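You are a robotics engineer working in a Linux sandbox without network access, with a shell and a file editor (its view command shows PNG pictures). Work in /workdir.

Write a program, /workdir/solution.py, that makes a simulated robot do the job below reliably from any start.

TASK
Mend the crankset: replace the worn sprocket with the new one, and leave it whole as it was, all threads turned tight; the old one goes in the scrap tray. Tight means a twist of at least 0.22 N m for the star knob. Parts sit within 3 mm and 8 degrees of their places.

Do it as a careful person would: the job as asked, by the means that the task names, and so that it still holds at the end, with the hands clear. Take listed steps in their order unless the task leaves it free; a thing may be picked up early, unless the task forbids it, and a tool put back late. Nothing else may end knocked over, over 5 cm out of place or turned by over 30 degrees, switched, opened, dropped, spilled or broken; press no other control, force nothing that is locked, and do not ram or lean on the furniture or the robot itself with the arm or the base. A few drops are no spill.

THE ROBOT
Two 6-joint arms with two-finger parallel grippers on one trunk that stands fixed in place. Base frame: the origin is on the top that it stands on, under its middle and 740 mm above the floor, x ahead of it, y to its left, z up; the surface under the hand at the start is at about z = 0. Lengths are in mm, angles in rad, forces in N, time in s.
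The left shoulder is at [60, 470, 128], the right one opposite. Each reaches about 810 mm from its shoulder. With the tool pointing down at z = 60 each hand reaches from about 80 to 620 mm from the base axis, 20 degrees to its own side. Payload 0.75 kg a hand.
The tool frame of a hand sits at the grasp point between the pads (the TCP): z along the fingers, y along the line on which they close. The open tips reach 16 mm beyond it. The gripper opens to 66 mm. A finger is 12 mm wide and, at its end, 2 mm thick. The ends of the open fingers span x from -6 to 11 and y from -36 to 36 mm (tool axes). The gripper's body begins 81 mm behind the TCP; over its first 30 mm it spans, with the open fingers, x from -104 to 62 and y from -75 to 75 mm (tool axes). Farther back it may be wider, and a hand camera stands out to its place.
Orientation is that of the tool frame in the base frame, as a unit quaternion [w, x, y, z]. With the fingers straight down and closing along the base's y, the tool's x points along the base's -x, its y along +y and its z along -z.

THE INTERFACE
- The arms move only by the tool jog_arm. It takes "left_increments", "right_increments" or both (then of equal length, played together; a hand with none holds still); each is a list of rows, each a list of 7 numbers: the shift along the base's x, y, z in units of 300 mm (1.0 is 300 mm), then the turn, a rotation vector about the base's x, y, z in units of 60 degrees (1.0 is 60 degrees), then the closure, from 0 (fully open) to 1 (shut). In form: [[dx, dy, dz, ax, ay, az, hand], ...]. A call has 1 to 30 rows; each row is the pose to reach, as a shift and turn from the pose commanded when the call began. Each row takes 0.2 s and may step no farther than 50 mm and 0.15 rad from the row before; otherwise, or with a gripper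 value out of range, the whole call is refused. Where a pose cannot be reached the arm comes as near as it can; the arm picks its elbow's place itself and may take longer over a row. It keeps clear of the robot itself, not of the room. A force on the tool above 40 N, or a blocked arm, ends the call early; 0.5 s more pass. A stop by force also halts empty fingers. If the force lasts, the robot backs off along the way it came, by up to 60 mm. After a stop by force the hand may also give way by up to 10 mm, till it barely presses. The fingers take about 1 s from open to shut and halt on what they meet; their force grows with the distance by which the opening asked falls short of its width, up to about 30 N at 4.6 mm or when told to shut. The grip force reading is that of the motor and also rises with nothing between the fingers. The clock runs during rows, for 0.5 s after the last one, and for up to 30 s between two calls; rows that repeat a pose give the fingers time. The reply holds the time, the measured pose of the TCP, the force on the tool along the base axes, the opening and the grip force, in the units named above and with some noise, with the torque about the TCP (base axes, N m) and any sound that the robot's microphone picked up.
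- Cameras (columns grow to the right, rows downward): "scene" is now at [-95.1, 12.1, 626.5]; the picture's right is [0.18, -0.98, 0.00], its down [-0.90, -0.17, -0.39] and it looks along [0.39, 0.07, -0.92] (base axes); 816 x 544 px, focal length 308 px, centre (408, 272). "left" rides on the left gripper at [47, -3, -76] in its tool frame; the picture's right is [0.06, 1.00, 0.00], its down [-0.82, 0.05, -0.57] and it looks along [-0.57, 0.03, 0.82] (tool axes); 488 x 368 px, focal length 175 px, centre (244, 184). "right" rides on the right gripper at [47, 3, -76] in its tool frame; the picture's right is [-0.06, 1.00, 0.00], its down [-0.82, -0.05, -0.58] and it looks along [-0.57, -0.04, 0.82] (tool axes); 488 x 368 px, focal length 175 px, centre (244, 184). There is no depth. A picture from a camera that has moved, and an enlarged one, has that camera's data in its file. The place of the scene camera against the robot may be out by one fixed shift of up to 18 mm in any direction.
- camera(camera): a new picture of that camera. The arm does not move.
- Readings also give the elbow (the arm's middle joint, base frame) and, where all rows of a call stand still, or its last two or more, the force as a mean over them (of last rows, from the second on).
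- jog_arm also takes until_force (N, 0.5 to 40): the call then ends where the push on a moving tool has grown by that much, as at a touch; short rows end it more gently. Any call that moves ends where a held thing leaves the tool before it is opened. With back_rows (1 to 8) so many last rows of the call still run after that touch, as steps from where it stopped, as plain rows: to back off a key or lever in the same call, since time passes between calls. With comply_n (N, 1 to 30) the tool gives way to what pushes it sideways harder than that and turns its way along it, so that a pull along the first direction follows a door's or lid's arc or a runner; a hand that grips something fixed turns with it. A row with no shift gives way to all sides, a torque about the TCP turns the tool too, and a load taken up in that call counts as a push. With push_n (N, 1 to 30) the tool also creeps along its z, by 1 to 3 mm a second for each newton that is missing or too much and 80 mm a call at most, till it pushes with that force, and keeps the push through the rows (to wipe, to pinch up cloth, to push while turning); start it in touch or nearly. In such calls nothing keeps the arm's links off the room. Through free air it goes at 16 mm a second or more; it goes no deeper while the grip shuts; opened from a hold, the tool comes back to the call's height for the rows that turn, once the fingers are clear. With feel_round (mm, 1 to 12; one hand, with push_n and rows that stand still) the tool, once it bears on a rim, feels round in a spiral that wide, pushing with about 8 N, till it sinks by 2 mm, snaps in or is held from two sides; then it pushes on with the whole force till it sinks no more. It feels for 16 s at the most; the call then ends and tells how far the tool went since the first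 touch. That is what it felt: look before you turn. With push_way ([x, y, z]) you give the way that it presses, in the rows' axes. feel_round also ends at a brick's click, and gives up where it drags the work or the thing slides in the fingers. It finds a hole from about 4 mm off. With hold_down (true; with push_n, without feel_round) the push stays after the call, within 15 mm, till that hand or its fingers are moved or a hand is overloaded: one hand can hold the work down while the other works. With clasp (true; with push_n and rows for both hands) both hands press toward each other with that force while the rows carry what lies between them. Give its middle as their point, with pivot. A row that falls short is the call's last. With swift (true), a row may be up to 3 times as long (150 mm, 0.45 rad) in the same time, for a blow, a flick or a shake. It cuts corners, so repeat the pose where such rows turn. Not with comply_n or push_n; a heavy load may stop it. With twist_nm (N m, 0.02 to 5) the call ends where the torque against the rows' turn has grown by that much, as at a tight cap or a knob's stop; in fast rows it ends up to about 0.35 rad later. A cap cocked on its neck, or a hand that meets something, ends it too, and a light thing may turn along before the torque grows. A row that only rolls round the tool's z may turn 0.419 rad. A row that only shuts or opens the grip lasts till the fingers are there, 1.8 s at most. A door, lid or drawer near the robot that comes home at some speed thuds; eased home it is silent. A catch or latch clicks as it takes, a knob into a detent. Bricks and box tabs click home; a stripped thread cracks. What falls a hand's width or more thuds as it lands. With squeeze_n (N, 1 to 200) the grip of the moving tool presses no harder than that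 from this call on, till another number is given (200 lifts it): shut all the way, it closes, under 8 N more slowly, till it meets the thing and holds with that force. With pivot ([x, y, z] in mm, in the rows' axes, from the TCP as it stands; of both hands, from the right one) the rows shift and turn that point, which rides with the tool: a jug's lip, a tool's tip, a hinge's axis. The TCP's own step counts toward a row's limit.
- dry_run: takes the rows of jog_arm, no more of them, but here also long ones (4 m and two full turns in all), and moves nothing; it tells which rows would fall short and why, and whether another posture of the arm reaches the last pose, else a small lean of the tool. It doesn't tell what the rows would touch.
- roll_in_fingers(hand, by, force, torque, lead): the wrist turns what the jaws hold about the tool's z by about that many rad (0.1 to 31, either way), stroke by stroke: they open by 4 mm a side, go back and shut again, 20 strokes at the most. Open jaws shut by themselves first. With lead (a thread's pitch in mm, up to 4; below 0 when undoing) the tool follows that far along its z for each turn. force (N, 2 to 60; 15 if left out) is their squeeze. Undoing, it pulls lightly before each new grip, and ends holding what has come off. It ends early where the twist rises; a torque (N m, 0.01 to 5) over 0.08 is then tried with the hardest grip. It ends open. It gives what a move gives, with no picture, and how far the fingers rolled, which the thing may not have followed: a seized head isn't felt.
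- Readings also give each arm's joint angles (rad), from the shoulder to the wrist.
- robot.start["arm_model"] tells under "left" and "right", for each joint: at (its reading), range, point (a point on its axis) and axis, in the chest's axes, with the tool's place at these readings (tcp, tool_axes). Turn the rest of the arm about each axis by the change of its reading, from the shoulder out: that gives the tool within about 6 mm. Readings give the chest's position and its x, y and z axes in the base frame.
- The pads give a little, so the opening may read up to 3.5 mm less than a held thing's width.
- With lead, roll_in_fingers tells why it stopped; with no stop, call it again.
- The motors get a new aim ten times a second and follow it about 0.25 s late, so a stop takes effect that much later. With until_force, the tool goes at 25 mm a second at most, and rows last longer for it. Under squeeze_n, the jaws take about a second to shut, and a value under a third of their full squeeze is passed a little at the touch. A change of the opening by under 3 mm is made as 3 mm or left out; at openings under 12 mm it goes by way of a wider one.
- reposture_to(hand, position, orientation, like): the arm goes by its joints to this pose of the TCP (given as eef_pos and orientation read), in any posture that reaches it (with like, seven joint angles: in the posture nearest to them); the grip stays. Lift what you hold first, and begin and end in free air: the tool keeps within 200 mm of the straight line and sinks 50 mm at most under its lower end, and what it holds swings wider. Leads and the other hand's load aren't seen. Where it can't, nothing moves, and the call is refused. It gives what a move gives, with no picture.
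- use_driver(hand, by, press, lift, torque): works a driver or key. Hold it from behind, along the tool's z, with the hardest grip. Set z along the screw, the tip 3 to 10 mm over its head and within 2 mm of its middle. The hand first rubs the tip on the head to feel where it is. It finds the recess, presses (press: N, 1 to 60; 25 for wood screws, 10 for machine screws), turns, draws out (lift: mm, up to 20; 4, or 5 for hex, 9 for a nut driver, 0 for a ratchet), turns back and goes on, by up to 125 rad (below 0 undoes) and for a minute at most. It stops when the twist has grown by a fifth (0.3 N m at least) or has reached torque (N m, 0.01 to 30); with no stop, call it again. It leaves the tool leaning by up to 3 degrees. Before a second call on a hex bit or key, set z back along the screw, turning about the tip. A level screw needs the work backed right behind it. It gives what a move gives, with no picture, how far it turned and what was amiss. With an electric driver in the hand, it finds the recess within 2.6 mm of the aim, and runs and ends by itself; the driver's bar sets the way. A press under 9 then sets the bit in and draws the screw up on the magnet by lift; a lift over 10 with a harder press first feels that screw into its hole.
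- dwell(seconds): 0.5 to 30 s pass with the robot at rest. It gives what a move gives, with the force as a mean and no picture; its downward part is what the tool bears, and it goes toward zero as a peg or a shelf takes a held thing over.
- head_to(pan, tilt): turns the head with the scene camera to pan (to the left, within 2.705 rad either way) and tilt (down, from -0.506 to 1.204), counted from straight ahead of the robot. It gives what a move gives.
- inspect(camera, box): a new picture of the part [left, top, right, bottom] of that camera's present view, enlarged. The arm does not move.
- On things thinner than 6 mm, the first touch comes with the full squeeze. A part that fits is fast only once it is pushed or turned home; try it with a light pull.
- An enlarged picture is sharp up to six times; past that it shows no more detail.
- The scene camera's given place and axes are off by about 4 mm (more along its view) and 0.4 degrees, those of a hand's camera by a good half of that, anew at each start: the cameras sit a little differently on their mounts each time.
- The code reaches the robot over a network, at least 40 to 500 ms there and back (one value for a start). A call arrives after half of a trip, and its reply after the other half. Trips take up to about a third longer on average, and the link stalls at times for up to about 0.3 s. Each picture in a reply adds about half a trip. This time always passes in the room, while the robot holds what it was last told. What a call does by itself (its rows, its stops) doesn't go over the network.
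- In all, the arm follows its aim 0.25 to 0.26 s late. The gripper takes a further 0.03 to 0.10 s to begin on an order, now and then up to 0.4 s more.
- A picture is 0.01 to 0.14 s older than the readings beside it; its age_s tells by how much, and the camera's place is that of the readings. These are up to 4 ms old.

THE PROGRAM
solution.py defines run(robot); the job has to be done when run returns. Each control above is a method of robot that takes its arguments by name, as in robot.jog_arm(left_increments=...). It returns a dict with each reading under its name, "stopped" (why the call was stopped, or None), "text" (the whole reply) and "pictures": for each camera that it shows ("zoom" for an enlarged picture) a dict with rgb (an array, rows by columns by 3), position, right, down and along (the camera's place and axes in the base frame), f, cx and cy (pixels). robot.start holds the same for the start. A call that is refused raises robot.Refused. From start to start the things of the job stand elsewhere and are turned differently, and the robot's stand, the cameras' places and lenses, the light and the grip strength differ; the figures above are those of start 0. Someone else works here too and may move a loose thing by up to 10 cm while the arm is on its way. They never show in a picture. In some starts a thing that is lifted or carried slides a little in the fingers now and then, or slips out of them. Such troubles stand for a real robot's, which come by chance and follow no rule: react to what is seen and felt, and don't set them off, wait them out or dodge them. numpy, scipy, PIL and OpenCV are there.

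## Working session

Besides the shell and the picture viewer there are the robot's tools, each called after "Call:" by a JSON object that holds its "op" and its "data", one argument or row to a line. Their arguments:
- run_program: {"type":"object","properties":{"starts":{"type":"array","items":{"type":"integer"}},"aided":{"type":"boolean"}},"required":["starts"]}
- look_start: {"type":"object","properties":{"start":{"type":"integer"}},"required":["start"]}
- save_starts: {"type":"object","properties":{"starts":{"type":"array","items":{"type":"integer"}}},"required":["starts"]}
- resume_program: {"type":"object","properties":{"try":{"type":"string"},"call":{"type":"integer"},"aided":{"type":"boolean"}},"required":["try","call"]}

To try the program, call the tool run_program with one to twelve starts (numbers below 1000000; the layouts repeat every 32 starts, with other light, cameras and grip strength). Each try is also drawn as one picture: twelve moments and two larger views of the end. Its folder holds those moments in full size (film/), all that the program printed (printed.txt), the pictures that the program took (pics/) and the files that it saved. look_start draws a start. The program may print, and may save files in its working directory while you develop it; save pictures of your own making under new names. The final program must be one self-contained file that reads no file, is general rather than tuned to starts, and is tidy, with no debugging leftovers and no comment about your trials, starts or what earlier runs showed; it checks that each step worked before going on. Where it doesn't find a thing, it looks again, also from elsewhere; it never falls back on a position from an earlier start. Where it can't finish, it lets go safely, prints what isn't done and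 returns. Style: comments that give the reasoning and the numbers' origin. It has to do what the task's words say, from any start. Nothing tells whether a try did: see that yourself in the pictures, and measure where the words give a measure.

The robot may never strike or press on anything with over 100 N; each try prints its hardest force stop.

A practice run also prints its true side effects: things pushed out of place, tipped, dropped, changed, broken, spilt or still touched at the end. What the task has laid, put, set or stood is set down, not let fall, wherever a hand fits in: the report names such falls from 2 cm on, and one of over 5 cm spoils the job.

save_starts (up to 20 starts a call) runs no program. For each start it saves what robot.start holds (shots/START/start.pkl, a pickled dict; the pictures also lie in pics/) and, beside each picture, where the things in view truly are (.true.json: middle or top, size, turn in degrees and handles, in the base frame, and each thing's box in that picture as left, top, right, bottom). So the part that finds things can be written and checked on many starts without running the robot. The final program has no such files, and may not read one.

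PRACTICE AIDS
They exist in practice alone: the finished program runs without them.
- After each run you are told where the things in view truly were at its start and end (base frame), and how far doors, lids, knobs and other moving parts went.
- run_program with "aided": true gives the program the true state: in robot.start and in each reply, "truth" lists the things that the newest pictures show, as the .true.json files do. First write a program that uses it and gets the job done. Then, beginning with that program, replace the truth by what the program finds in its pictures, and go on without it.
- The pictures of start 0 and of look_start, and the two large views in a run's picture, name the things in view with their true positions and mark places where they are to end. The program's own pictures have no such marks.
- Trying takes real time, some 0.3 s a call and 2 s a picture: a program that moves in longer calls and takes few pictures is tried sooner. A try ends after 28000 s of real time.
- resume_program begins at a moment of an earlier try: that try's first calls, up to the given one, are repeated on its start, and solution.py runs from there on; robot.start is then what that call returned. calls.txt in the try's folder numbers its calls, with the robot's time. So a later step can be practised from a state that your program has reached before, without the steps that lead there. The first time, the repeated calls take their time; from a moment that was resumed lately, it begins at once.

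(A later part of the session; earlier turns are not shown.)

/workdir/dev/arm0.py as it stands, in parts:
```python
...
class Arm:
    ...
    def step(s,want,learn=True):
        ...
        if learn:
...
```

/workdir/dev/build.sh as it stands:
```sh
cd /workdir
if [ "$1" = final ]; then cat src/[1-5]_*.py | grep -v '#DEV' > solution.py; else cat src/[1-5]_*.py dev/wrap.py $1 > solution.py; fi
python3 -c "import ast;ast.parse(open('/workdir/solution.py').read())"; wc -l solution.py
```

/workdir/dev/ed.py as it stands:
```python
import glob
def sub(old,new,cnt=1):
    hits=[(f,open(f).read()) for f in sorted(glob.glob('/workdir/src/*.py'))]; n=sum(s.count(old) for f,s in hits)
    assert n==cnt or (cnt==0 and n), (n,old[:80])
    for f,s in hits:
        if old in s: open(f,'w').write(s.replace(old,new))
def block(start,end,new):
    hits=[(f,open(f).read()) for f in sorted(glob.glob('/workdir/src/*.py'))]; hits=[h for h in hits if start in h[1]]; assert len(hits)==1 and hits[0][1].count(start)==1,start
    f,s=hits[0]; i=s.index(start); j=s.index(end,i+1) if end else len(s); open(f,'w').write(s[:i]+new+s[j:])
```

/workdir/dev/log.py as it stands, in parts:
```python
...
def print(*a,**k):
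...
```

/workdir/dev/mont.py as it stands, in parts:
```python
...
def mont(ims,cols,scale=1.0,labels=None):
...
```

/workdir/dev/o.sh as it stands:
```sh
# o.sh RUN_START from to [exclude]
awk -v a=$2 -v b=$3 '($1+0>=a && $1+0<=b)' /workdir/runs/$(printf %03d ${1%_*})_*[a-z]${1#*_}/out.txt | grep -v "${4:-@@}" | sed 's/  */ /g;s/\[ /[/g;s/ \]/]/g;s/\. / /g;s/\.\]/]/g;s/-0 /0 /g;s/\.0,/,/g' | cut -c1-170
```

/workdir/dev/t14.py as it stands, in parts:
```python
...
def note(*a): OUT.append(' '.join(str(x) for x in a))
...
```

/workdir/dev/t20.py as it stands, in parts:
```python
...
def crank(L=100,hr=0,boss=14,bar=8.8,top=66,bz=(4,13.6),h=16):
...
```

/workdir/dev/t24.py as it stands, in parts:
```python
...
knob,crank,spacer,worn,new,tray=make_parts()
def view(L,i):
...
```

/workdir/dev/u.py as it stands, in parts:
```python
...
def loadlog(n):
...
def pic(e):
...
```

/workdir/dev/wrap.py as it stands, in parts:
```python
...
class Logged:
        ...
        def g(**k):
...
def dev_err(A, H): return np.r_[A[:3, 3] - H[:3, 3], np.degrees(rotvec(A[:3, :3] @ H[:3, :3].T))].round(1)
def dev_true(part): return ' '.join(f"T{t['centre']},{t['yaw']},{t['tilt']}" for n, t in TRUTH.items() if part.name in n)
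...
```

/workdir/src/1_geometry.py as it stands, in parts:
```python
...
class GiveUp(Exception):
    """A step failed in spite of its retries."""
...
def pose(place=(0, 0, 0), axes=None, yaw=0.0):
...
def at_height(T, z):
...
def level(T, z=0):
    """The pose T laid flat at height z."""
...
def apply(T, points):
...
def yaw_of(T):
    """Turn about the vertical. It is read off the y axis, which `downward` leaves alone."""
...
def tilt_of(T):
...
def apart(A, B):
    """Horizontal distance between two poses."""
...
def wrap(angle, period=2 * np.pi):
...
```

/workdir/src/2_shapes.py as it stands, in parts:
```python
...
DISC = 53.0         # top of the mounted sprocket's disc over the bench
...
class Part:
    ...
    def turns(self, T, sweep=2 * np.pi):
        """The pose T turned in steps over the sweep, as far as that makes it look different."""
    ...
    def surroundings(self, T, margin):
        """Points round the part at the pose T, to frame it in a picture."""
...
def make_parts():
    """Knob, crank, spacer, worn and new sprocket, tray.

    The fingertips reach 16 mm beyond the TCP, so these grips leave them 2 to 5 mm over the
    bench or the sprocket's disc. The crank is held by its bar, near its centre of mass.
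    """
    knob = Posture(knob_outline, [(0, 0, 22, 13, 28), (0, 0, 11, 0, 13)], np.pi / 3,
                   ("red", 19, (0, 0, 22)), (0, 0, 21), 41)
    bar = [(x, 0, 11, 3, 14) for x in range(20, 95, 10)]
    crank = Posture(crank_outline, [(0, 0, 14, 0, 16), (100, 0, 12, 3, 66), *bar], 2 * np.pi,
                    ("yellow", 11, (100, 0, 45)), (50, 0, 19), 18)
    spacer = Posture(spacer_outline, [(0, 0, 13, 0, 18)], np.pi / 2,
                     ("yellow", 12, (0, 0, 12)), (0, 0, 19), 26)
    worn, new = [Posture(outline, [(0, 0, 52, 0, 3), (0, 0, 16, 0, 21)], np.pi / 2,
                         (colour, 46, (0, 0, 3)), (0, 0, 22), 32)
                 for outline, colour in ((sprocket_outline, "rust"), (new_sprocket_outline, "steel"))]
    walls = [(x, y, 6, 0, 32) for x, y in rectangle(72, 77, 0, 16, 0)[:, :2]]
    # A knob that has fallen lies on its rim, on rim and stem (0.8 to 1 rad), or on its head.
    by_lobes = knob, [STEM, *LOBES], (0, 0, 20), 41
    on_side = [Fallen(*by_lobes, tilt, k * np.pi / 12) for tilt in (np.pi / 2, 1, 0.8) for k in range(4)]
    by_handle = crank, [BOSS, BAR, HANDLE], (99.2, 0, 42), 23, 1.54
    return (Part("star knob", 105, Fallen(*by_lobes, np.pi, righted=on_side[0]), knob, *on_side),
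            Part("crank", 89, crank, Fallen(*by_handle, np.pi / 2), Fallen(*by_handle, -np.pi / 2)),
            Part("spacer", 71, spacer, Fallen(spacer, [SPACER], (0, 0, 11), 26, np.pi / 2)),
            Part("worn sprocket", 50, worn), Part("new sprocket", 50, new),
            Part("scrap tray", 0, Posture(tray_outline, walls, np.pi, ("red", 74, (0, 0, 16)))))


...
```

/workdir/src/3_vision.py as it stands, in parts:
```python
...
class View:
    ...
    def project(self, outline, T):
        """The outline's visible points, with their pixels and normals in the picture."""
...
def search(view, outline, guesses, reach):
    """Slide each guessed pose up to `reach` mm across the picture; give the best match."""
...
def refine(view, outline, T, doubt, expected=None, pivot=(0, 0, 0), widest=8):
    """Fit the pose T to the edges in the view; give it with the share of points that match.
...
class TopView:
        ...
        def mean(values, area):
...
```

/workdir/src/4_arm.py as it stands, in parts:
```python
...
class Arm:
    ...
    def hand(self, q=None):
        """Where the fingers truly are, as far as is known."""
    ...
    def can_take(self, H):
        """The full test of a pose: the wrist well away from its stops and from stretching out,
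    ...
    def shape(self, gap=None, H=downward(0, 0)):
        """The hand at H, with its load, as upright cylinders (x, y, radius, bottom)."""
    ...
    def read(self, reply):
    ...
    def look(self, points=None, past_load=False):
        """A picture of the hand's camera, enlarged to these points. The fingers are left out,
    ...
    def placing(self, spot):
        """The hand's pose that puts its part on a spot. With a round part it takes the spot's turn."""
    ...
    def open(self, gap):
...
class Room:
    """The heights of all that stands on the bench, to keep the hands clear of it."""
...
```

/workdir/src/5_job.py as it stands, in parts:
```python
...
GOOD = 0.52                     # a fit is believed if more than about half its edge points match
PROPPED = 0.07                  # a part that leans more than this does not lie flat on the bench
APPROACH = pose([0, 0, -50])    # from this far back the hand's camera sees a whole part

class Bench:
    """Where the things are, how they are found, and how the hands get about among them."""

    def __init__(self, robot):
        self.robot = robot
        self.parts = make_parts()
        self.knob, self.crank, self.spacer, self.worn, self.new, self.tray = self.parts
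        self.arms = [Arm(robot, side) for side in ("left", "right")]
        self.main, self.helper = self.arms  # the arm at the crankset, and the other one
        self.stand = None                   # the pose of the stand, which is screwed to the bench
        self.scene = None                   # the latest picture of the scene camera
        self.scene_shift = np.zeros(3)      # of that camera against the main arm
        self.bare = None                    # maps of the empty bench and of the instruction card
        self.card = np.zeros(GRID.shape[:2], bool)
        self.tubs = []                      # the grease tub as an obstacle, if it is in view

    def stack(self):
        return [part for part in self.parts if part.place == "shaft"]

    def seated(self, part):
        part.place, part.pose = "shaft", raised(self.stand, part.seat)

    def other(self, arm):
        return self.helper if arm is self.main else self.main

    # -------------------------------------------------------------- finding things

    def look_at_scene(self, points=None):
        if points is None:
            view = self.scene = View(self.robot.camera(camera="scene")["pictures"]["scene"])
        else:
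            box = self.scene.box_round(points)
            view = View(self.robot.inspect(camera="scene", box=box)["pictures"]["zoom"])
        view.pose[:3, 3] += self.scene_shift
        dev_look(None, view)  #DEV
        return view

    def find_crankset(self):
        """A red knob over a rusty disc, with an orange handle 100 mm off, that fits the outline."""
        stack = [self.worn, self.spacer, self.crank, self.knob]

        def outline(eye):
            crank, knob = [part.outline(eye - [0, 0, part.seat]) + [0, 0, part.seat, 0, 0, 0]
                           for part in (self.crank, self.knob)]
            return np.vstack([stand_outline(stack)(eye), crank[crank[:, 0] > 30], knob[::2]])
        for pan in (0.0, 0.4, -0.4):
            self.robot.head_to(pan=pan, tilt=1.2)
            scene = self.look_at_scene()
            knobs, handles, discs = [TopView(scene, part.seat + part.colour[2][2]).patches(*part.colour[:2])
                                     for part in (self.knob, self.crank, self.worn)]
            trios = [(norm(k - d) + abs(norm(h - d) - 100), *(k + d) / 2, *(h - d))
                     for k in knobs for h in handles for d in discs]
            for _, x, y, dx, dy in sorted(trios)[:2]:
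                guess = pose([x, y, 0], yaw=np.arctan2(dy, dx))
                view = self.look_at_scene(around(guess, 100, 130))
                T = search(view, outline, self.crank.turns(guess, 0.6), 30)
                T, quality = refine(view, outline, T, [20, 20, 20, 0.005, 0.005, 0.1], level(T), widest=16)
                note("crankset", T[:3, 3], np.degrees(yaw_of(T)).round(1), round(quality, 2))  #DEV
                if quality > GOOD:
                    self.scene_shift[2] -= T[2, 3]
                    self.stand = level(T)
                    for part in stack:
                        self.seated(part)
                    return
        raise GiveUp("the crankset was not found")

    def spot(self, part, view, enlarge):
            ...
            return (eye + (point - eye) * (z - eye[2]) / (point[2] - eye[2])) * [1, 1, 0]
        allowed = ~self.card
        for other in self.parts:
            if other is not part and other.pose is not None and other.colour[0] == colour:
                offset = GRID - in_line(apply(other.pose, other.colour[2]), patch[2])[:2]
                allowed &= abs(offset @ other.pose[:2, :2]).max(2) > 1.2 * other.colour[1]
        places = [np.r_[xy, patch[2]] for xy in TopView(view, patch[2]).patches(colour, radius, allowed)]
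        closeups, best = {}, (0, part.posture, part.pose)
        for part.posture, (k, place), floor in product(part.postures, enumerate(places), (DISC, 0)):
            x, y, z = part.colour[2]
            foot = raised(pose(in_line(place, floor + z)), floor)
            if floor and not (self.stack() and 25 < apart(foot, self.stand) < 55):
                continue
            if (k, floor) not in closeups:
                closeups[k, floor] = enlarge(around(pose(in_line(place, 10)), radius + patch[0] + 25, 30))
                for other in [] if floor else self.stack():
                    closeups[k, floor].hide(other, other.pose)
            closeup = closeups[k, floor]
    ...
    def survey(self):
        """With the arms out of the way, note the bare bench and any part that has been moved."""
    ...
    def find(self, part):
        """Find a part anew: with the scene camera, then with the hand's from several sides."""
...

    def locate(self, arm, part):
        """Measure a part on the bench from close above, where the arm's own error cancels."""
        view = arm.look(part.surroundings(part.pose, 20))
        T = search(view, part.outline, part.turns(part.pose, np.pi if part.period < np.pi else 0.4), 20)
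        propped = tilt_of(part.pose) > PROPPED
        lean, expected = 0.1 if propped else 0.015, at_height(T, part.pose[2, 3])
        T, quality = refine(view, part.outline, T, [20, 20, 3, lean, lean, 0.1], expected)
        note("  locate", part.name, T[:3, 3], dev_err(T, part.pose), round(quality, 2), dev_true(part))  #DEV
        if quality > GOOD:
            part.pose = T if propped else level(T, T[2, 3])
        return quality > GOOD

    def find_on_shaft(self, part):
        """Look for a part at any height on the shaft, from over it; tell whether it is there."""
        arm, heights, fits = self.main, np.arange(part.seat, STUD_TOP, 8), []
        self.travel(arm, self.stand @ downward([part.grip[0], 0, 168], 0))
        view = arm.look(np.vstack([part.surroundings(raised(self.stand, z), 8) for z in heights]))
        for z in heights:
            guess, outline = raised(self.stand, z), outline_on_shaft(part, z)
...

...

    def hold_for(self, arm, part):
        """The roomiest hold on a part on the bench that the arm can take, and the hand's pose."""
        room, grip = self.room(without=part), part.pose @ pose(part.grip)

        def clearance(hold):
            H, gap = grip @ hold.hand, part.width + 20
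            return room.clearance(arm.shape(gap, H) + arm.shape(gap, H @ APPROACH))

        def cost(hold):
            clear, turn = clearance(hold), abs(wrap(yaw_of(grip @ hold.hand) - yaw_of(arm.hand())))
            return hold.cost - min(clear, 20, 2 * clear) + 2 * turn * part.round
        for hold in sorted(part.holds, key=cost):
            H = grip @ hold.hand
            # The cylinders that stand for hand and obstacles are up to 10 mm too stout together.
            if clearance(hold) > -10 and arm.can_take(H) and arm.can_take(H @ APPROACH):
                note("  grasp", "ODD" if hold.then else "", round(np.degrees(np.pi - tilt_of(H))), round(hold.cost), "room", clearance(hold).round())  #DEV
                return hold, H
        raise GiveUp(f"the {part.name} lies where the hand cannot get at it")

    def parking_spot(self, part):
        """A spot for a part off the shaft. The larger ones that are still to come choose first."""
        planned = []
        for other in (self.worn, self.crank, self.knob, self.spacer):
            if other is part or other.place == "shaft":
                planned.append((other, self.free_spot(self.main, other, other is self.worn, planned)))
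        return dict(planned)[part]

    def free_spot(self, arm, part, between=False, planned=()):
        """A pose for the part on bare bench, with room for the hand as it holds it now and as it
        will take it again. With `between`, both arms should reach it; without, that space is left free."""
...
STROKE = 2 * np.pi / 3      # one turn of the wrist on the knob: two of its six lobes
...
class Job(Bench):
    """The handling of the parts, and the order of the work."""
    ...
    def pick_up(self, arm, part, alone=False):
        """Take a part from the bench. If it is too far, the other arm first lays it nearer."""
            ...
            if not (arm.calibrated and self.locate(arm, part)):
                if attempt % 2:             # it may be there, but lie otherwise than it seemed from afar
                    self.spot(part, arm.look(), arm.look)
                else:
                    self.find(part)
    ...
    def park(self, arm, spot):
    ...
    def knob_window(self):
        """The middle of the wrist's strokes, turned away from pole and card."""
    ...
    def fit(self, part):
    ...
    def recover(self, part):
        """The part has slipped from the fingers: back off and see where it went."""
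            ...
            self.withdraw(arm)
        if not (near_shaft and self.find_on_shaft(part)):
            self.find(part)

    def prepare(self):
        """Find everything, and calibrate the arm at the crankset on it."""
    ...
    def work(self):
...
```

```bash
cd /workdir/dev; bash o.sh 28_105 345 372 | tail -22; grep -h STOPPED ../runs/028_start105/out.txt | sed 's/the commanded pose.*\[\]//' | cut -c1-300; grep -h "spot for" ../runs/028_start105/out.txt;  python3 s.py 28 | grep -v STOPPED | cut -c1-150 | head -70
```

```text
345 grip crank [-0.1 -0.1 2.3 0.1 1.7 -0.3] [51.3 0 13.8] 0.85 17.3 
345 seated 1.680606664228847
348 travel [49 186 167] -0.0 z 167.0 2 12 12
350 shaft crank [-1.2 0 1.8 -0.1 4.6 0.1] 0.88 
350 == fit star knob
352 grasp 0 0 room 24.0
352 travel [192 132 70] 5.0 z 192.0 2 12 12
354 locate star knob [195.6 114.2 -0.7] [3.2 -18.1 0 0 0 25.5] 0.17 
354 travel [295 470 315] 73.0 z 315.0 2 12 12
358 spot star knob 180 [131.2 153.2 8.7] 4.0 0.62
359 spot star knob 180 [-261.9 159 -0.1] 8.0 0.33
359 spot star knob 0 [130.6 152.8 -0.3] 4.0 1.0
361 grasp 0 0 room -4.0
361 travel [131 153 71] 4.0 z 317.0 2 12 12
363 STOPPED stopped in row 17 (left hand): the force on the tool passed its limit at 40 N (the readings are from after the stop); the commanded pose is now the measured o
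363 travel [131 153 71] 4.0 z 188.0 2 12 12
364 STOPPED stopped in row 14 (left hand): the force on the tool passed its limit at 46 N (the readings are from after the stop); the commanded pose is now the measured o
364 Traceback (most recent call last):
364 travel [295 470 315] 78.0 z 315.0 2 12 12
370 aim [16.1 -1.4 0] [[-13.5 -5.2 10.3 -1.5 -20.9 -18.6]
363 STOPPED stopped in row 17 (left hand): the force on the tool passed its limit at 40 N (the readings are from after the stop);  [144.5 151.7  92.3] [ 26.2  59.2  23.1  30.6 -31.7  41.3]
364 STOPPED stopped in row 14 (left hand): the force on the tool passed its limit at 46 N (the readings are from after the stop);  [144.9 149.3  93.1] [ 24.8  50.7  36.6  31.9 -40.8  32. ]
28 spot for worn sprocket [120.  69.] 0.0 29.0 40.0
30 spot for crank [-114.  294.] 0.0 28.0 50.0
34 spot for star knob [192. 132.] 30.0 23.0 19.0
38 spot for spacer [-105.  168.] 330.0 12.0 28.0
150 spot for worn sprocket [129.  51.] 0.0 29.0 26.0
152 spot for crank [-114.  294.] 0.0 28.0 50.0
156 spot for spacer [-105.  168.] 330.0 12.0 28.0
186 spot for worn sprocket [129.  51.] 0.0 29.0 26.0
189 spot for spacer [-105.  168.] 330.0 12.0 27.0
215 spot for worn sprocket [129.  51.] 0.0 29.0 26.0
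## 028_start100
## 028_start101
## 028_start102
   383 locate knob [303.4 158 -0.7] [11.3 16.8 0.1 0 0 -9.2] 0.11
   385 spot knob 57 [246.4 227.5 -0.5] 9.0 0.38
   389 locate knob [303 158 -0.5] [10.9 16.8 0.3 -0 0 -9.1] 0.13
   393 spot knob 180 [242.9 222.5 5.6] -28.0 0.97
   395 grasp ODD 40 0 room 25.0
   398 locate knob [236.5 222.6 8.9] [-6.4 0.1 8.9 -0.3 0 -0.2] 0.59
   408 travel [267 335 55] 30.0 z 200.0 2 -3 -3
   423 locate knob [273.3 345.1 -1.9] [1.4 4.6 -1.9 0 -0.3 12.9] 0.45
   427 spot knob 90 [274.1 343.3 -1.7] -146.0 0.75
   429 grasp ODD 50 3 room 30.0
   432 locate knob [268.9 340.3 0.8] [-5.2 -3 0.8 -0.2 -0.2 8.4] 0.51
   436 spot knob 90 [274.1 343.3 -1.6] -146.0 0.78
   438 grasp ODD 50 3 room 30.0
   441 locate knob [269.1 340.5 0.6] [-4.9 -2.8 0.6 -0.2 -0.2 8.2] 0.46
   445 spot knob 90 [298.8 365.6 21.2] 115.0 0.52
   447 grasp ODD 50 3 room 30.0
   450 locate knob [269.5 340.9 0.3] [-4.5 -2.4 0.3 -0.1 -0.1 8] 0.5
   454 spot knob 90 [273.7 342.9 -1.2] -146.0 0.76
   456 grasp ODD 50 3 room 30.0
   459 locate knob [269.8 341.2 0.2] [-4 -1.8 0.2 -0.2 -0.2 7.3] 0.45
   463 spot knob 57 [264.9 340.3 3.2] -171.0 0.51
   465 grasp ODD 50 3 room 30.0
   468 locate knob [268.6 340.2 1] [-5.1 -2.8 1 -0 -0.1 8.7] 0.49
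   472 spot knob 90 [273.6 342.8 -0.9] -146.0 0.77
   474 grasp ODD 50 3 room 29.0
   477 locate knob [269.3 340.7 0.8] [-4.3 -2.1 0.8 -0.3 -0.3 7.9] 0.53
   712 locate scrap tray [120 -192.6 -0.6] [-3 20.4 -0.6 0.3 0.4 3.9] 0.94
## 028_start103
## 028_start104
   173 spot crank 0 [353.8 -274.1 2.4] -180.0 0.79
   200 spot crank 0 [353.8 -274.2 2.3] -180.0 0.79
## 028_start105
   354 locate knob [195.6 114.2 -0.7] [3.2 -18.1 -0 0 0 25.5] 0.17
   359 spot knob 0 [130.6 152.8 -0.3] 4.0 1.0
   361 grasp 0 0 room -4.0
   364 Traceback (most recent call last):
   self.travel(arm, H @ APPROACH)
## 028_start106
## 028_start107
   231 locate new [265.5 89.4 -0] [5 -21.8 0.6 0.1 -0.2 42.6] 0.15
   235 spot new 0 [270.3 33.6 -3.4] 27.0 0.81
## 028_start108
   550 LOST worn [106.6 -76.9 48.1]
   560 spot worn 0 [101.4 -76.9 -1.8] 0.0 0.94
   560 == scrap worn
   573 reach 5 [2.9 0.1 -2.7 -0 -0.4 -0.7] [1 -3 2]
   595 reach 5 [-1.6 6.7 -2.9 0.8 0.1 -0.5] [1 1 -2]
## 028_start109
## 028_start110
   253 LOST new [144.2 121.4 44.5]
   263 spot new 0 [145.7 122.4 -5.4] -4.0 0.77
   266 == fit new
   289 LOST new [147.1 126.4 126.1]
   299 spot new 0 [147.7 124.7 -5.7] -4.0 0.75
   302 == fit new
   320 LOST new [145.4 126.7 48.1]
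   330 spot new 0 [146.5 128.8 -5.2] -4.0 0.75
   333 == fit new
## 028_start111
   178 reach 5 [2.6 0.3 -2.2 0.7 -1 0] [-0 1 1]
   187 spot crank 0 [370.3 -289.4 4.9] 179.0 0.84
   213 spot crank 0 [370.2 -289.3 5] 179.0 0.85
   279 locate spacer [-56.9 -229.2 2] [-22.5 7.4 0.4 -0 0.1 -29.1] 0.15
   284 spot crank 0 [370.1 -289.3 5] 179.0 0.86
   296 LOST spacer [44.1 -219 128.6]
   307 spot spacer 0 [13.9 -242.6 0.4] 37.0 0.9
   307 == fit spacer
```

View /workdir/runs/028_start105/film.png

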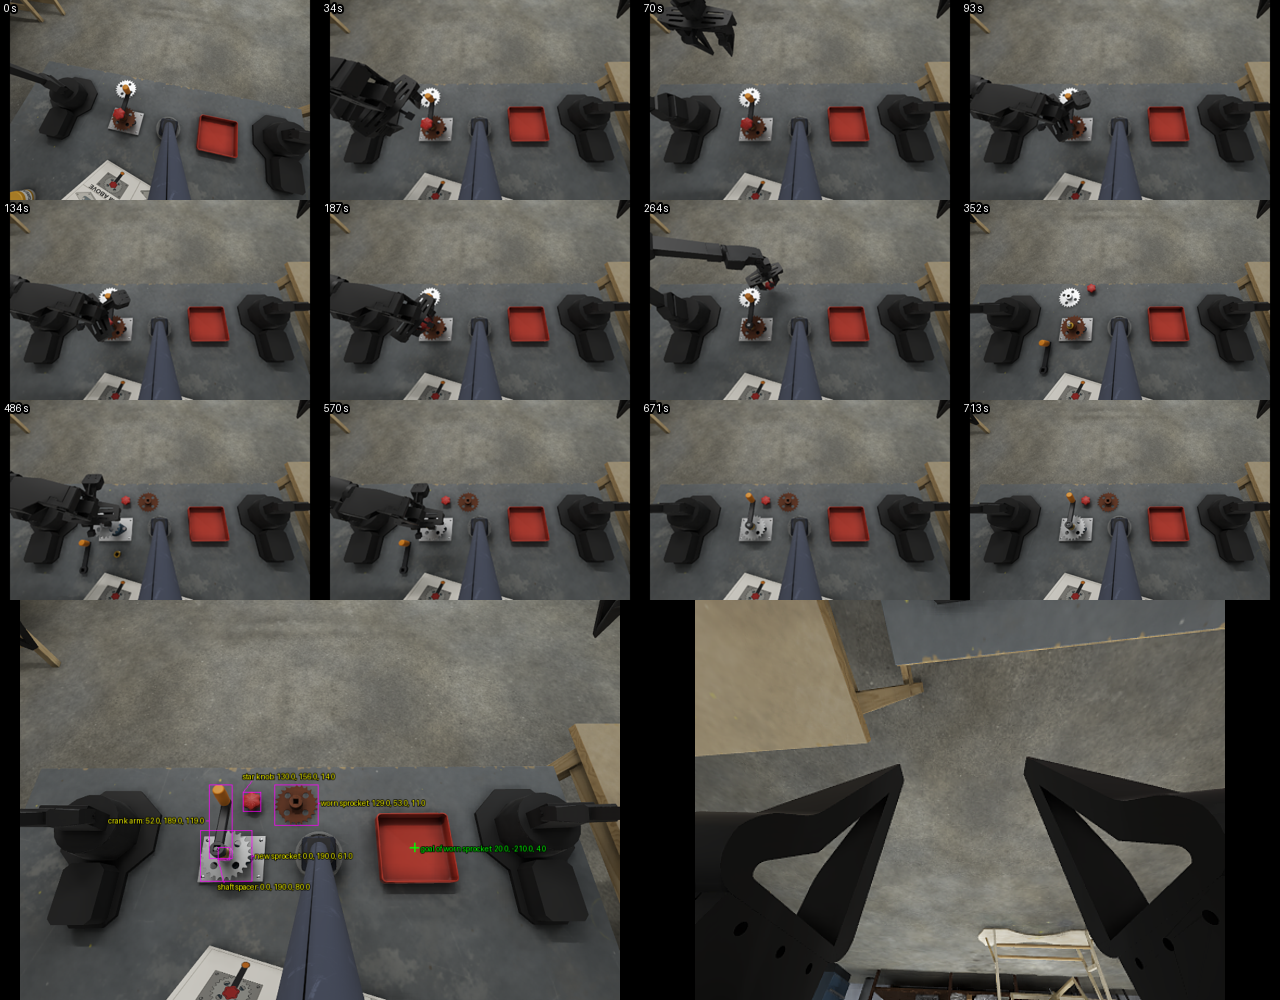

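```bash
cd /workdir/dev; grep -h "knob" ../runs/028_start102/out.txt | grep -v "spot for" | sed 's/  */ /g' | cut -c1-130 | head -24; grep -h "SOUND\|==" ../runs/028_start102/out.txt | tr '\n' ';'; echo; bash o.sh 28_102 215 383 | grep travel | cut -c1-70; python3 show.py 28_102 383 398 423 432 459 477
```

```text
23 == remove star knob
133 shut star knob 40.2 [ 1. -1. -6.]
136 grip star knob [ 2. 0.1 -0.4 -0.1 0.6 -24. ] [-2. 0.3 21.3] 0.96 40.2 
144 locate star knob [291.3 141.3 -1.8] [ 0.1 0.4 -1.8 0.2 0. 0.1] 0.98 
364 == fit star knob
368 locate star knob [292.1 141.2 -0.8] [ 0.9 -0.1 1. 0.3 -0. 0.2] 0.97 
377 shut star knob 0.0 [ 3. -3. 1.]
383 locate star knob [303.4 158. -0.7] [11.3 16.8 0.1 0. 0. -9.2] 0.11 
385 spot star knob 180 [253.7 229.8 -0.5] 25.0 0.2
385 spot star knob 0 [247.5 215.9 -0.8] 13.0 0.13
385 spot star knob 90 [248.1 223.6 0.3] 10.0 0.26
385 spot star knob 90 [247.6 226. -0.3] 13.0 0.31
385 spot star knob 90 [249.8 215.9 0.2] 0.0 0.17
385 spot star knob 90 [247.3 227.6 -0.4] 14.0 0.31
385 spot star knob 57 [250.7 232.6 -1. ] 83.0 0.22
385 spot star knob 57 [245.5 218. 0.3] -12.0 0.17
385 spot star knob 57 [245.3 219.7 -0.5] -16.0 0.2
385 spot star knob 57 [246.4 227.5 -0.5] 9.0 0.38
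385 spot star knob 46 [249. 226. -0.2] 87.0 0.14
385 spot star knob 46 [242.4 217.9 -0.5] -8.0 0.15
385 spot star knob 46 [243.6 219.7 -1. ] 38.0 0.11
385 spot star knob 46 [248.6 227.8 0.2] 88.0 0.12
389 locate star knob [303. 158. -0.5] [10.9 16.8 0.3 -0. 0. -9.1] 0.13 
393 spot star knob 180 [242.9 222.5 5.6] -28.0 0.97
23 == remove star knob;144 == remove crank;172 == remove spacer;208 == remove worn sprocket;241 == fit new sprocket;284 == fit spacer;319 == fit crank;364 == fit star knob;666 == scrap worn sprocket;
226 travel [264 -39 49] 0.0 z 161.0 2 12 12
243 travel [163 25 72] -28.0 z 72.0 2 12 12
251 travel [108 192 157] 0.0 z 157.0 2 12 12
282 travel [110 192 168] -0.0 z 168.0 2 12 12
286 travel [291 222 68] 60.0 z 172.0 2 12 12
294 travel [109 192 156] -0.0 z 156.0 2 12 12
317 travel [110 192 168] -0.0 z 168.0 2 12 12
321 travel [245 313 67] 0.0 z 167.0 2 12 12
331 travel [159 191 157] -0.0 z 157.0 2 12 12
362 travel [160 191 168] -0.0 z 168.0 2 12 12
366 travel [291 141 69] -9.0 z 192.0 2 12 12
381 travel [292 141 70] -24.0 z 70.0 2 12 12
```

View /workdir/dev/m.png

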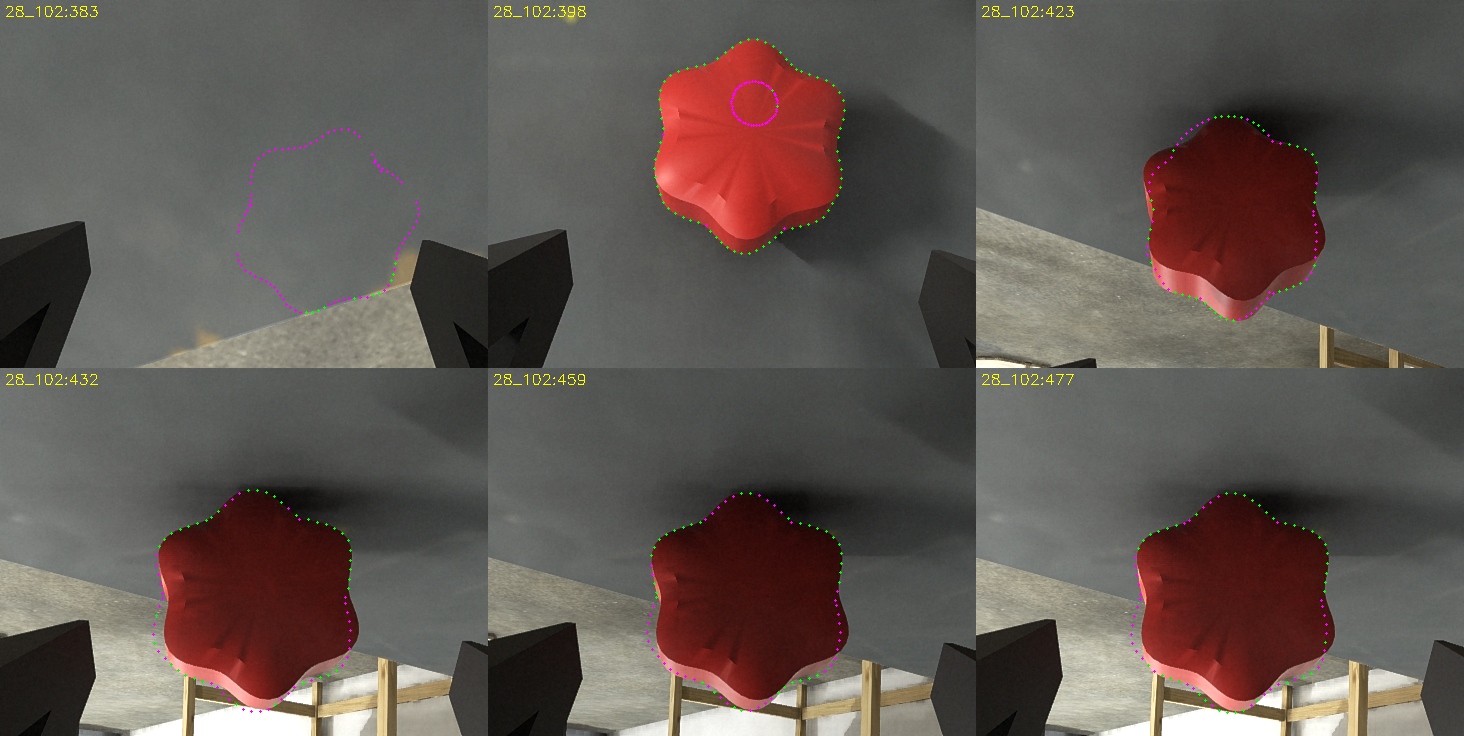

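```bash
cd /workdir/runs; for p in "star knob" crank spacer "new sprocket" "worn sprocket"; do echo -n "$p q: "; grep -h "locate $p" 02[1358]_*/out.txt | sed 's/.*\] \([01]\.[0-9]*\).*/\1/' | sort -n | awk '{a[NR]=$1} END {for(i=1;i<=16;i++) printf "%s ", a[i]; print "... med", a[int(NR/2)], NR}'; done; grep -h "grasp" 02[1358]_*/out.txt | awk '{print $NF}' | sort -n | head -24 | tr '\n' ' '
```

```text
star knob q: 0.07 0.11 0.13 0.17 0.45 0.45 0.46 0.49 0.5 0.51 0.53 0.59 0.93 0.93 0.94 0.96 ... med 0.98 109
crank q: 0.65 0.65 0.68 0.68 0.69 0.69 0.69 0.7 0.71 0.72 0.72 0.72 0.72 0.73 0.73 0.73 ... med 0.8 96
spacer q: 0.05 0.06 0.15 0.75 0.76 0.79 0.8 0.8 0.8 0.8 0.8 0.82 0.82 0.82 0.82 0.82 ... med 0.88 100
new sprocket q: 0.12 0.15 0.15 0.82 0.83 0.84 0.84 0.85 0.85 0.85 0.85 0.86 0.86 0.86 0.86 0.86 ... med 0.88 55
worn sprocket q: 0.26 0.68 0.7 0.7 0.72 0.72 0.72 0.73 0.73 0.73 0.74 0.74 0.74 0.75 0.75 0.76 ... med 0.84 160
-4.0 2.0 3.0 6.0 6.0 8.0 9.0 9.0 10.0 11.0 11.0 11.0 12.0 12.0 12.0 12.0 12.0 12.0 12.0 13.0 14.0 14.0 15.0 15.0 
```

```bash
cd /workdir/dev; cat > t31.py <<'EOF'
from t24 import *
import re
parts={'star':knob,'crank':crank,'spacer':spacer}
# every hand-camera locate of a fallen part: refit with free lean about the grip point, for all postures
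for d in sorted(glob.glob('/workdir/runs/0[12]*')):
    n=int(d.split('/')[-1][:3])
    if n not in (19,26,27,28): continue
    lines=open(d+'/out.txt').read().splitlines(); L=None; cnt=0; odd=False
    for l in lines:
        w=l.split()
        if len(w)>2 and w[1]=='grasp': odd=w[2]=='ODD'
        if len(w)>2 and w[1]=='locate' and w[2] in parts and odd and cnt<3:
            odd=False; cnt+=1
            L=L or pickle.load(open(d+'/log.pkl','rb')); i=int(w[0]); part=parts[w[2]]
            if not L[i][3]['fits']: continue
            v=view(L,i); T0,_,g=L[i][3]['fits'][0]; o=[]
            for part.posture in part.postures:
                T=search(v,part.outline,part.turns(level(T0),np.pi if part.period<np.pi else .4),20)
                lean=.1 if part.posture is not part.upright else .015
                T,q=refine(v,part.outline,T,[20,20,3,lean,lean,.1],at_height(T,0),part.grip); o.append(f'{q:.2f}'[2:] if q<1 else '99')
            m=re.search(r'T\[.*\],.*,(.*)',l)
            print(d.split('/')[-1],i,w[2],f'{g.mean():.2f}',m and m.group(1),'|',*o)
EOF
python3 t31.py
```

```text
019_start36 456 star 0.98 180 | 98 99 25 20 30 34 29 34 30 31 32 28 20 33
019_start36 475 star 0.94 180 | 94 41 19 19 31 25 24 25 24 28 31 32 35 37
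019_start37 351 crank 0.74 88 | 31 80 74
019_start37 373 crank 0.94 88 | 29 95 64
019_start40 293 spacer 0.78 90 | 30 80
019_start40 319 spacer 0.92 90 | 31 90
019_start43 341 crank 0.90 88 | 30 63 91
019_start43 371 crank 0.92 88 | 27 65 94
019_start44 373 star 0.64 90 | 26 21 95 57 47 84 29 29 26 42 29 19 24 25
019_start44 405 star 0.82 90 | 24 21 96 55 55 96 30 39 31 45 27 27 23 29
026_start0 164 star 0.95 180 | 96 99 30 26 22 13 29 28 28 30 32 20 29 34
026_start0 195 star 0.96 180 | 96 99 26 27 29 34 31 39 43 28 36 33 32 25
026_start11 178 star 0.87 90 | 22 31 96 53 55 73 21 32 29 30 25 20 24 19
026_start11 204 star 0.79 90 | 21 17 57 57 99 99 32 32 35 21 22 23 28 23
026_start12 193 star 0.38 164 | 40 66 27 30 31 31 38 46 41 30 42 44 45 43
026_start12 223 star 0.40 164 | 41 61 43 34 40 34 31 41 40 35 44 42 41 43
026_start12 231 star 0.32 164 | 36 58 38 36 32 37 40 42 36 43 45 52 35 48
026_start29 176 star 0.69 90 | 29 32 60 90 94 54 38 52 41 43 53 53 36 44
026_start29 201 star 0.95 90 | 24 23 54 76 99 77 41 47 33 34 32 24 15 18
026_start5 169 star 0.34 46 | 43 54 30 41 35 41 55 95 38 33 60 92 40 37
026_start5 177 star 0.37 46 | 36 59 40 41 35 27 59 95 31 34 62 93 37 45
026_start5 185 star 0.27 46 | 37 60 35 33 43 33 64 93 40 43 53 93 47 52
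027_start0 136 star 0.94 180 | 94 99 31 33 26 32 28 37 42 30 37 32 30 26
027_start0 167 star 0.72 90 | 21 30 99 99 55 56 22 36 36 28 21 30 19 17
027_start1 147 star 0.96 180 | 97 50 38 31 39 44 38 34 37 29 41 44 43 37
027_start1 181 star 0.68 90 | 43 27 90 93 54 52 38 43 42 26 24 39 27 27
027_start3 148 star 0.84 180 | 82 29 31 30 35 38 41 37 33 38 39 31 51 37
027_start3 173 star 0.42 90 | 58 52 53 40 30 36 55 45 33 41 54 51 34 35
027_start3 182 star 0.38 90 | 65 49 71 46 29 42 67 43 41 37 49 43 45 49
027_start4 139 star 0.98 180 | 98 99 28 31 40 32 39 42 29 50 39 40 23 39
027_start4 162 star 0.97 180 | 97 46 29 33 32 26 26 24 31 32 36 29 30 40
027_start4 198 star 0.88 90 | 41 38 99 99 53 61 34 36 38 41 28 28 30 22
027_start5 154 star 0.67 180 | 76 57 36 36 39 33 32 42 36 30 35 39 38 45
027_start5 183 star 0.70 90 | 29 29 84 87 50 57 33 30 33 43 35 36 35 32
027_start6 136 star 1.00 90 | 25 24 92 99 79 48 28 44 18 29 25 24 20 25
027_start9 161 star 0.87 90 | 34 20 98 49 55 95 52 35 40 42 53 38 42 38
027_start9 185 star 0.93 90 | 30 24 64 48 98 98 34 37 31 36 24 24 24 23
028_start102 398 star 0.59 None | 58 99 21 29 21 31 31 25 20 37 38 37 31 42
028_start102 432 star 0.51 None | 27 24 53 35 28 28 49 53 34 49 38 52 31 33
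028_start102 441 star 0.46 None | 28 23 52 42 37 32 40 55 31 47 44 36 31 34
```

```bash
cd /workdir/dev; cat > t32.py <<'EOF'
from t24 import *
ims=[]
for r,idx in (('28_102',(423,432,441)),('27_3',(173,182)),('27_5',(154,))):
    L=loadlog(r)
    for i in idx:
        v=view(L,i); T0,_,g=L[i][3]['fits'][0]; o=[]; best=(0,)
        for knob.posture in knob.postures:
            part=knob
            T=search(v,part.outline,part.turns(level(T0),1.6),20)
            lean=.1 if part.posture is not part.upright else .015
            T,q=refine(v,part.outline,T,[20,20,3,lean,lean,.1],at_height(T,0),part.grip,16); o.append(f'{q:.2f}'[2:]+f'({np.degrees(wrap(yaw_of(T)-yaw_of(T0))):.0f})')
            if q>best[0]: best=q,v.project(part.outline,T)[1]
        im=pic(L[i])['rgb'][:,:,::-1].copy()
        for u_ in best[1]: cv2.circle(im,tuple(int(round(c)) for c in u_),1,(0,255,0),-1)
        ims.append(im); print(r,i,*o)
cv2.imwrite('m.png',mont(ims,3,1,['']*6))
EOF
python3 t32.py; python3 s.py 27 3 | cut -c1-140 | head -30
```

```text
28_102 423 36(13) 42(-7) 54(-0) 31(47) 39(29) 53(-21) 41(-29) 29(-28) 29(16) 36(15) 35(-37) 29(-23) 32(-27) 31(-34)
28_102 432 25(-15) 33(-20) 52(-2) 51(-26) 35(43) 37(40) 59(1) 51(-28) 47(-44) 47(17) 39(0) 53(-27) 40(44) 51(28)
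28_102 441 29(4) 24(7) 89(-12) 49(-25) 40(45) 32(41) 51(1) 45(-23) 43(-42) 52(16) 40(1) 58(-25) 42(43) 57(31)
27_3 173 61(20) 56(20) 95(-12) 61(-20) 36(25) 33(38) 57(-4) 65(-32) 43(-50) 39(36) 54(-3) 47(-32) 45(-49) 36(20)
27_3 182 67(-2) 44(23) 95(-12) 51(-24) 30(44) 42(36) 67(3) 65(-34) 41(-46) 46(18) 57(3) 47(-35) 39(-49) 39(24)
27_5 154 77(-0) 58(-1) 33(0) 30(4) 27(0) 27(0) 26(-44) 32(31) 38(13) 30(-33) 33(-50) 22(-50) 33(47) 30(-50)
## 027_start3
   137 INJECT [-35.9 150.3 46.9]
   137 LOST knob [-50.8 150.3 61.6]
   143 spot knob 180 [54.7 146.1 -0.9] 0.0 0.98
   144 grasp ODD 50 3 room -9.0
   170 grasp ODD 50 3 room 20.0
   173 locate knob [136.3 99.6 -3.3] [-2.1 5.1 -2.2 0.1 0.1 13.8] 0.42 T[135, 97, 21.0],90,90
   178 spot knob 180 [-12 107 24.4] 1.0 0.66
   179 grasp ODD 50 3 room 20.0
   182 locate knob [137.8 99.5 -2.8] [-0.6 5 -1.6 0.4 0.1 13.6] 0.38 T[135, 97, 21.0],90,90
   186 spot knob 46 [139.9 94.9 -0.8] -9.0 0.79
   187 grasp ODD 20 0 room 9.0
   190 locate knob [137.6 98 -3.9] [-2.2 3.1 -3.9 -0 -0.1 15] 0.27 T[135, 97, 21.0],90,90
   193 spot knob 90 [139.4 97.4 -2.1] -0.0 0.84
   194 grasp ODD 50 3 room 18.0
   197 locate knob [135.2 98.7 -3.9] [-4.3 1.3 -3.9 0 0.2 11.3] 0.43 T[135, 97, 21.0],90,90
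   201 spot knob 46 [139.7 94.8 -0.3] -9.0 0.79
   202 grasp ODD 20 0 room 9.0
   205 locate knob [137.6 97.9 -2.7] [-2.1 3.1 -2.7 0 0 11.6] 0.26 T[135, 97, 21.0],90,90
   208 spot knob 90 [139.1 97.2 -2.1] -0.0 0.81
   209 grasp ODD 50 3 room 18.0
   213 locate knob [135.2 99.1 -3.9] [-3.9 1.9 -3.9 0.3 -0 11.9] 0.42 T[135, 97, 21.0],90,90
   217 spot knob 90 [139.4 94.3 0.4] 1.0 0.79
   218 grasp ODD 40 0 room 18.0
   468 BREAK after -0.45 -0.11 [-0.06, -0.31, -0.39, -0.43, -0.45, -0.42, -0.37, -0.38, -0.33, -0.34, -0.34, -0.31, -0.3, -0.34, -0.29, -0
```

View /workdir/dev/m.png

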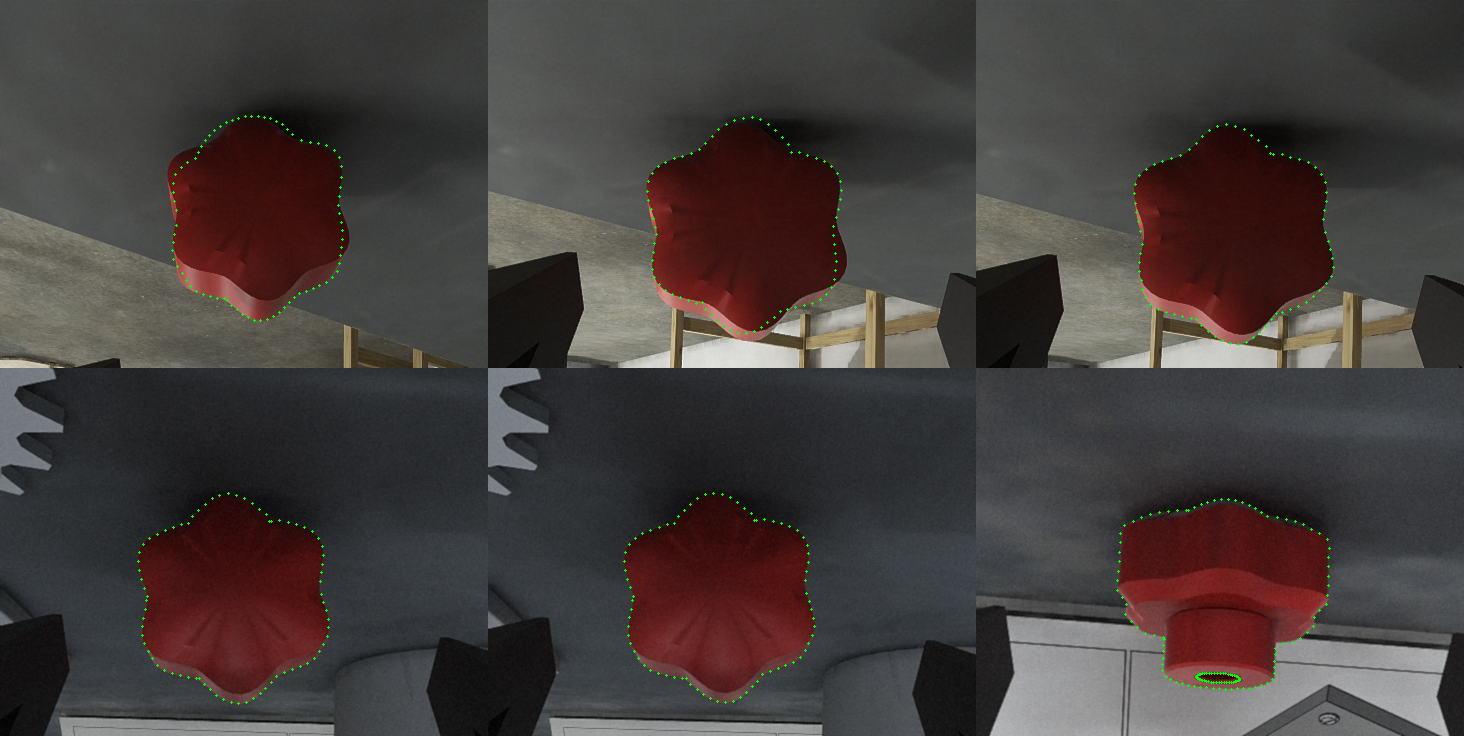

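```bash
cd /workdir/dev; cat > e31.py <<'EOF'
from ed import *
block('''    def locate(self, arm, part):''','''    def find_on_shaft''','''    def locate(self, arm, part):
        """Measure a part on the bench from close above, where the arm's own error cancels."""
        view = arm.look(part.surroundings(part.pose, 20))
        fallen, propped = part.posture is not part.upright, tilt_of(part.pose) > PROPPED
        lean, fits = 0.1 if fallen or propped else 0.015, []
        for guesses in (part.turns(part.pose, np.pi if part.period < np.pi else 0.4), [part.pose]):
            T = search(view, part.outline, guesses, 20)
            fits.append(refine(view, part.outline, T, [20, 20, 3, lean, lean, 0.1],
                               at_height(T, part.pose[2, 3]), part.grip, 16 if fallen else 8))
        T, quality = max(fits, key=lambda fit: fit[1])
        note("  locate", part.name, T[:3, 3], dev_err(T, part.pose), round(quality, 2), dev_true(part))  #DEV
        if quality < (0.68 if fallen else GOOD):    # the upright knob shares 0.6 of its upturned outline
            return False
        part.pose = T if propped else pose(apply(T, part.grip), yaw=yaw_of(T)) @ pose(-part.grip)
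        return True

''')
sub('''    # A knob that has fallen lies on its rim, on rim and stem (0.8 to 1 rad), or on its head.''','''    # A knob that has fallen lies on its rim, on rim and stem (about 0.9 rad), or on its head.''')
sub('for tilt in (np.pi / 2, 1, 0.8) for k in range(4)]','for tilt in (np.pi / 2, 0.9) for k in range(4)]')
sub('''        for part.posture, (k, place), floor in product(part.postures, enumerate(places), (DISC, 0)):
''','''        postures = sorted(part.postures, key=lambda posture: posture is not part.posture)
        for part.posture, (k, place), floor in product(postures, enumerate(places), (DISC, 0)):
''')
sub('''        if not (near_shaft and self.find_on_shaft(part)):
            self.find(part)
''','''        if not (near_shaft and self.find_on_shaft(part)):
            part.posture = part.postures[0]
            self.find(part)
''')
sub('''                if attempt % 2:             # it may be there, but lie otherwise than it seemed from afar
''','''                if attempt % 2:             # it may be there, but lie otherwise than it seemed from afar
                    part.posture = part.postures[0]
''')
block('''    def hold_for(self, arm, part):''','''    def parking_spot''','''    def hold_for(self, arm, part):
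        """The roomiest hold on a part on the bench that the arm can take, and the hand's pose."""
        room, grip = self.room([part]), part.pose @ pose(part.grip)

        def clearance(hold, room=room):
            H, gap = grip @ hold.hand, part.width + 20
            return room.clearance(arm.shape(gap, H) + arm.shape(gap, H @ APPROACH))

        def cost(hold):
            clear, turn = clearance(hold), abs(wrap(yaw_of(grip @ hold.hand) - yaw_of(arm.hand())))
            return hold.cost - min(clear, 20) + 4 * max(TIGHT_ROOM - clear, 0) + 2 * turn * part.round

        def possible(hold):
            # A little overlap is worth a try, as the cylinders are stouter than what they stand for.
            H = grip @ hold.hand
            return clearance(hold) > -10 and arm.can_take(H) and arm.can_take(H @ APPROACH)
        hold = next(filter(possible, sorted(part.holds, key=cost)), None)
        clear = clearance(hold) if hold else -10
        if clear < TIGHT_ROOM and self.crank.place == "shaft":
            uncranked = self.room([part, self.crank])
            if max(clearance(other, uncranked) for other in part.holds) > max(map(clearance, part.holds)) or \\
                    hold and clearance(hold, uncranked) > clear:
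                raise Cramped
        if not hold:
            raise GiveUp(f"the {part.name} lies where the hand cannot get at it")
        note("  grasp", "ODD" if hold.then else "", round(np.degrees(np.pi - tilt_of(grip @ hold.hand))), round(hold.cost), "room", clear.round())  #DEV
        return hold, grip @ hold.hand

''')
EOF
grep -n "self.room(" ../src/5_job.py | grep -v "self.room()"
```

```text
326:        room, grip = self.room(without=part), part.pose @ pose(part.grip)
355:        room = self.room(part, [*rebuilt, *planned])
582:        room = self.room(without=self.knob).clearance(self.main.shape(KNOB_OPENING), xy, yaws, 180)
```

```bash
cd /workdir/dev; python3 - <<'EOF'
s=open('e31.py').read()
s=s.replace("self.room([part]), part.pose","self.room(without=part), part.pose").replace("def clearance(hold, room=room):","def clearance(hold):").replace("4 * max(TIGHT_ROOM - clear, 0)","4 * max(6 - clear, 0)")
i=s.index("        clear = clearance(hold) if hold else -10"); j=s.index("        if not hold:")
s=s[:i]+'''        if (not hold or clearance(hold) < 2) and self.crank.place == "shaft":
            if part not in self.freed and apart(grip, self.crank.pose @ pose(self.crank.grip)) < 130:
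                raise Cramped
'''+s[j:]
s=s.replace('"room", clear.round())','"room", clearance(hold).round())')
s+='''
sub("""

class Bench:
""","""

class Cramped(Exception):
    \\"\\"\\"A part has come to lie where the mounted crank is in the hand's way.\\"\\"\\"


class Bench:
""")
sub("""        self.tubs = []                      # the grease tub as an obstacle, if it is in view
""","""        self.tubs = []                      # the grease tub as an obstacle, if it is in view
        self.freed = []                     # parts for which the crank has had to come off
""")
sub("""            if apart(goal, H) > 15:
""","""            if apart(goal, H) > 6:          # the hold was chosen for another place
""")
sub("""        arm, knob = self.main, self.knob
        yaw = self.knob_window() - STROKE / 2
""","""        arm, knob, self.tightened = self.main, self.knob, False
        yaw = self.knob_window() - STROKE / 2
""")
sub("""    def is_home(self, part):
""","""    def shift(self, part):
        self.survey()
        self.pick_up(self.main, part)
        self.park(self.main, self.free_spot(self.main, part, between=part is self.worn))
        return True

    def make_room(self, part):
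        \\"\\"\\"Put in the steps to take the crank off, shift the part away and build up again.\\"\\"\\"
        above = [other for other in (self.knob, self.crank) if other.place == "shaft"]
        self.steps[:0] = [*product([self.remove], above), (self.shift, part),
                          *product([self.fit], above[::-1])]
        self.freed.append(part)
        note("CRAMPED", part.name)  #DEV

    def is_home(self, part):
""")
block("""    def work(self):""","""    def clear_hands""","""    def work(self):
        self.prepare()
        attempts = 0
        while self.steps:
            (step, part), attempts = self.steps[0], attempts + 1
            if attempts > 7:
                raise GiveUp(f"seven attempts to {step.__name__} the {part.name} failed")
            note("==", step.__name__, part.name)  #DEV
            try:
                if step(part):
                    self.steps, attempts = self.steps[1:], 0
            except Lost:
                self.recover(part)
            except Cramped:
                self.make_room(part)

""")
'''
open('e31.py','w').write(s)
EOF
python3 e31.py; cat > x_cramp.py <<'EOF'

# ---- a part is laid near the crank's place, unknown to the program (development only)
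fit0 = Job.fit
def fit(self, part):
    if part is self.crank and not hasattr(self, 'injected'):
        self.injected = True; arm = self.main
        rng = np.random.default_rng(int(abs(arm.q).sum() * 1e6))
        p = self.knob if rng.random() < 0.7 else self.worn
        self.pick_up(arm, p); room = self.room(p); r = p.body[:, 2].max()
        for k in range(3000):
            xy = apply(self.stand, (rng.uniform(-90, 140), rng.uniform(-110, 110), 0))[:2]; spot = pose([*xy, 0], yaw=rng.uniform(-3, 3))
            if room.clearance([(0, 0, r, 0)], xy) > 4 and Room([], ~self.bare).clearance([(0, 0, 15, 0)], xy) > 0 and room.clearance(arm.shape(p.width + 20, arm.placing(spot))) > 5 and arm.can_take(arm.placing(spot)): break
        else: spot = p.spot
        old = p.spot; self.park(arm, spot); note('INJECT', p.name, (inv(self.stand) @ p.pose)[:2, 3], k); p.pose = old
    return fit0(self, part)
Job.fit = fit
EOF
bash build.sh dev/x_cramp.py; grep -n "INJECT\|LOST" s.py
```

```text
1950 solution.py
```

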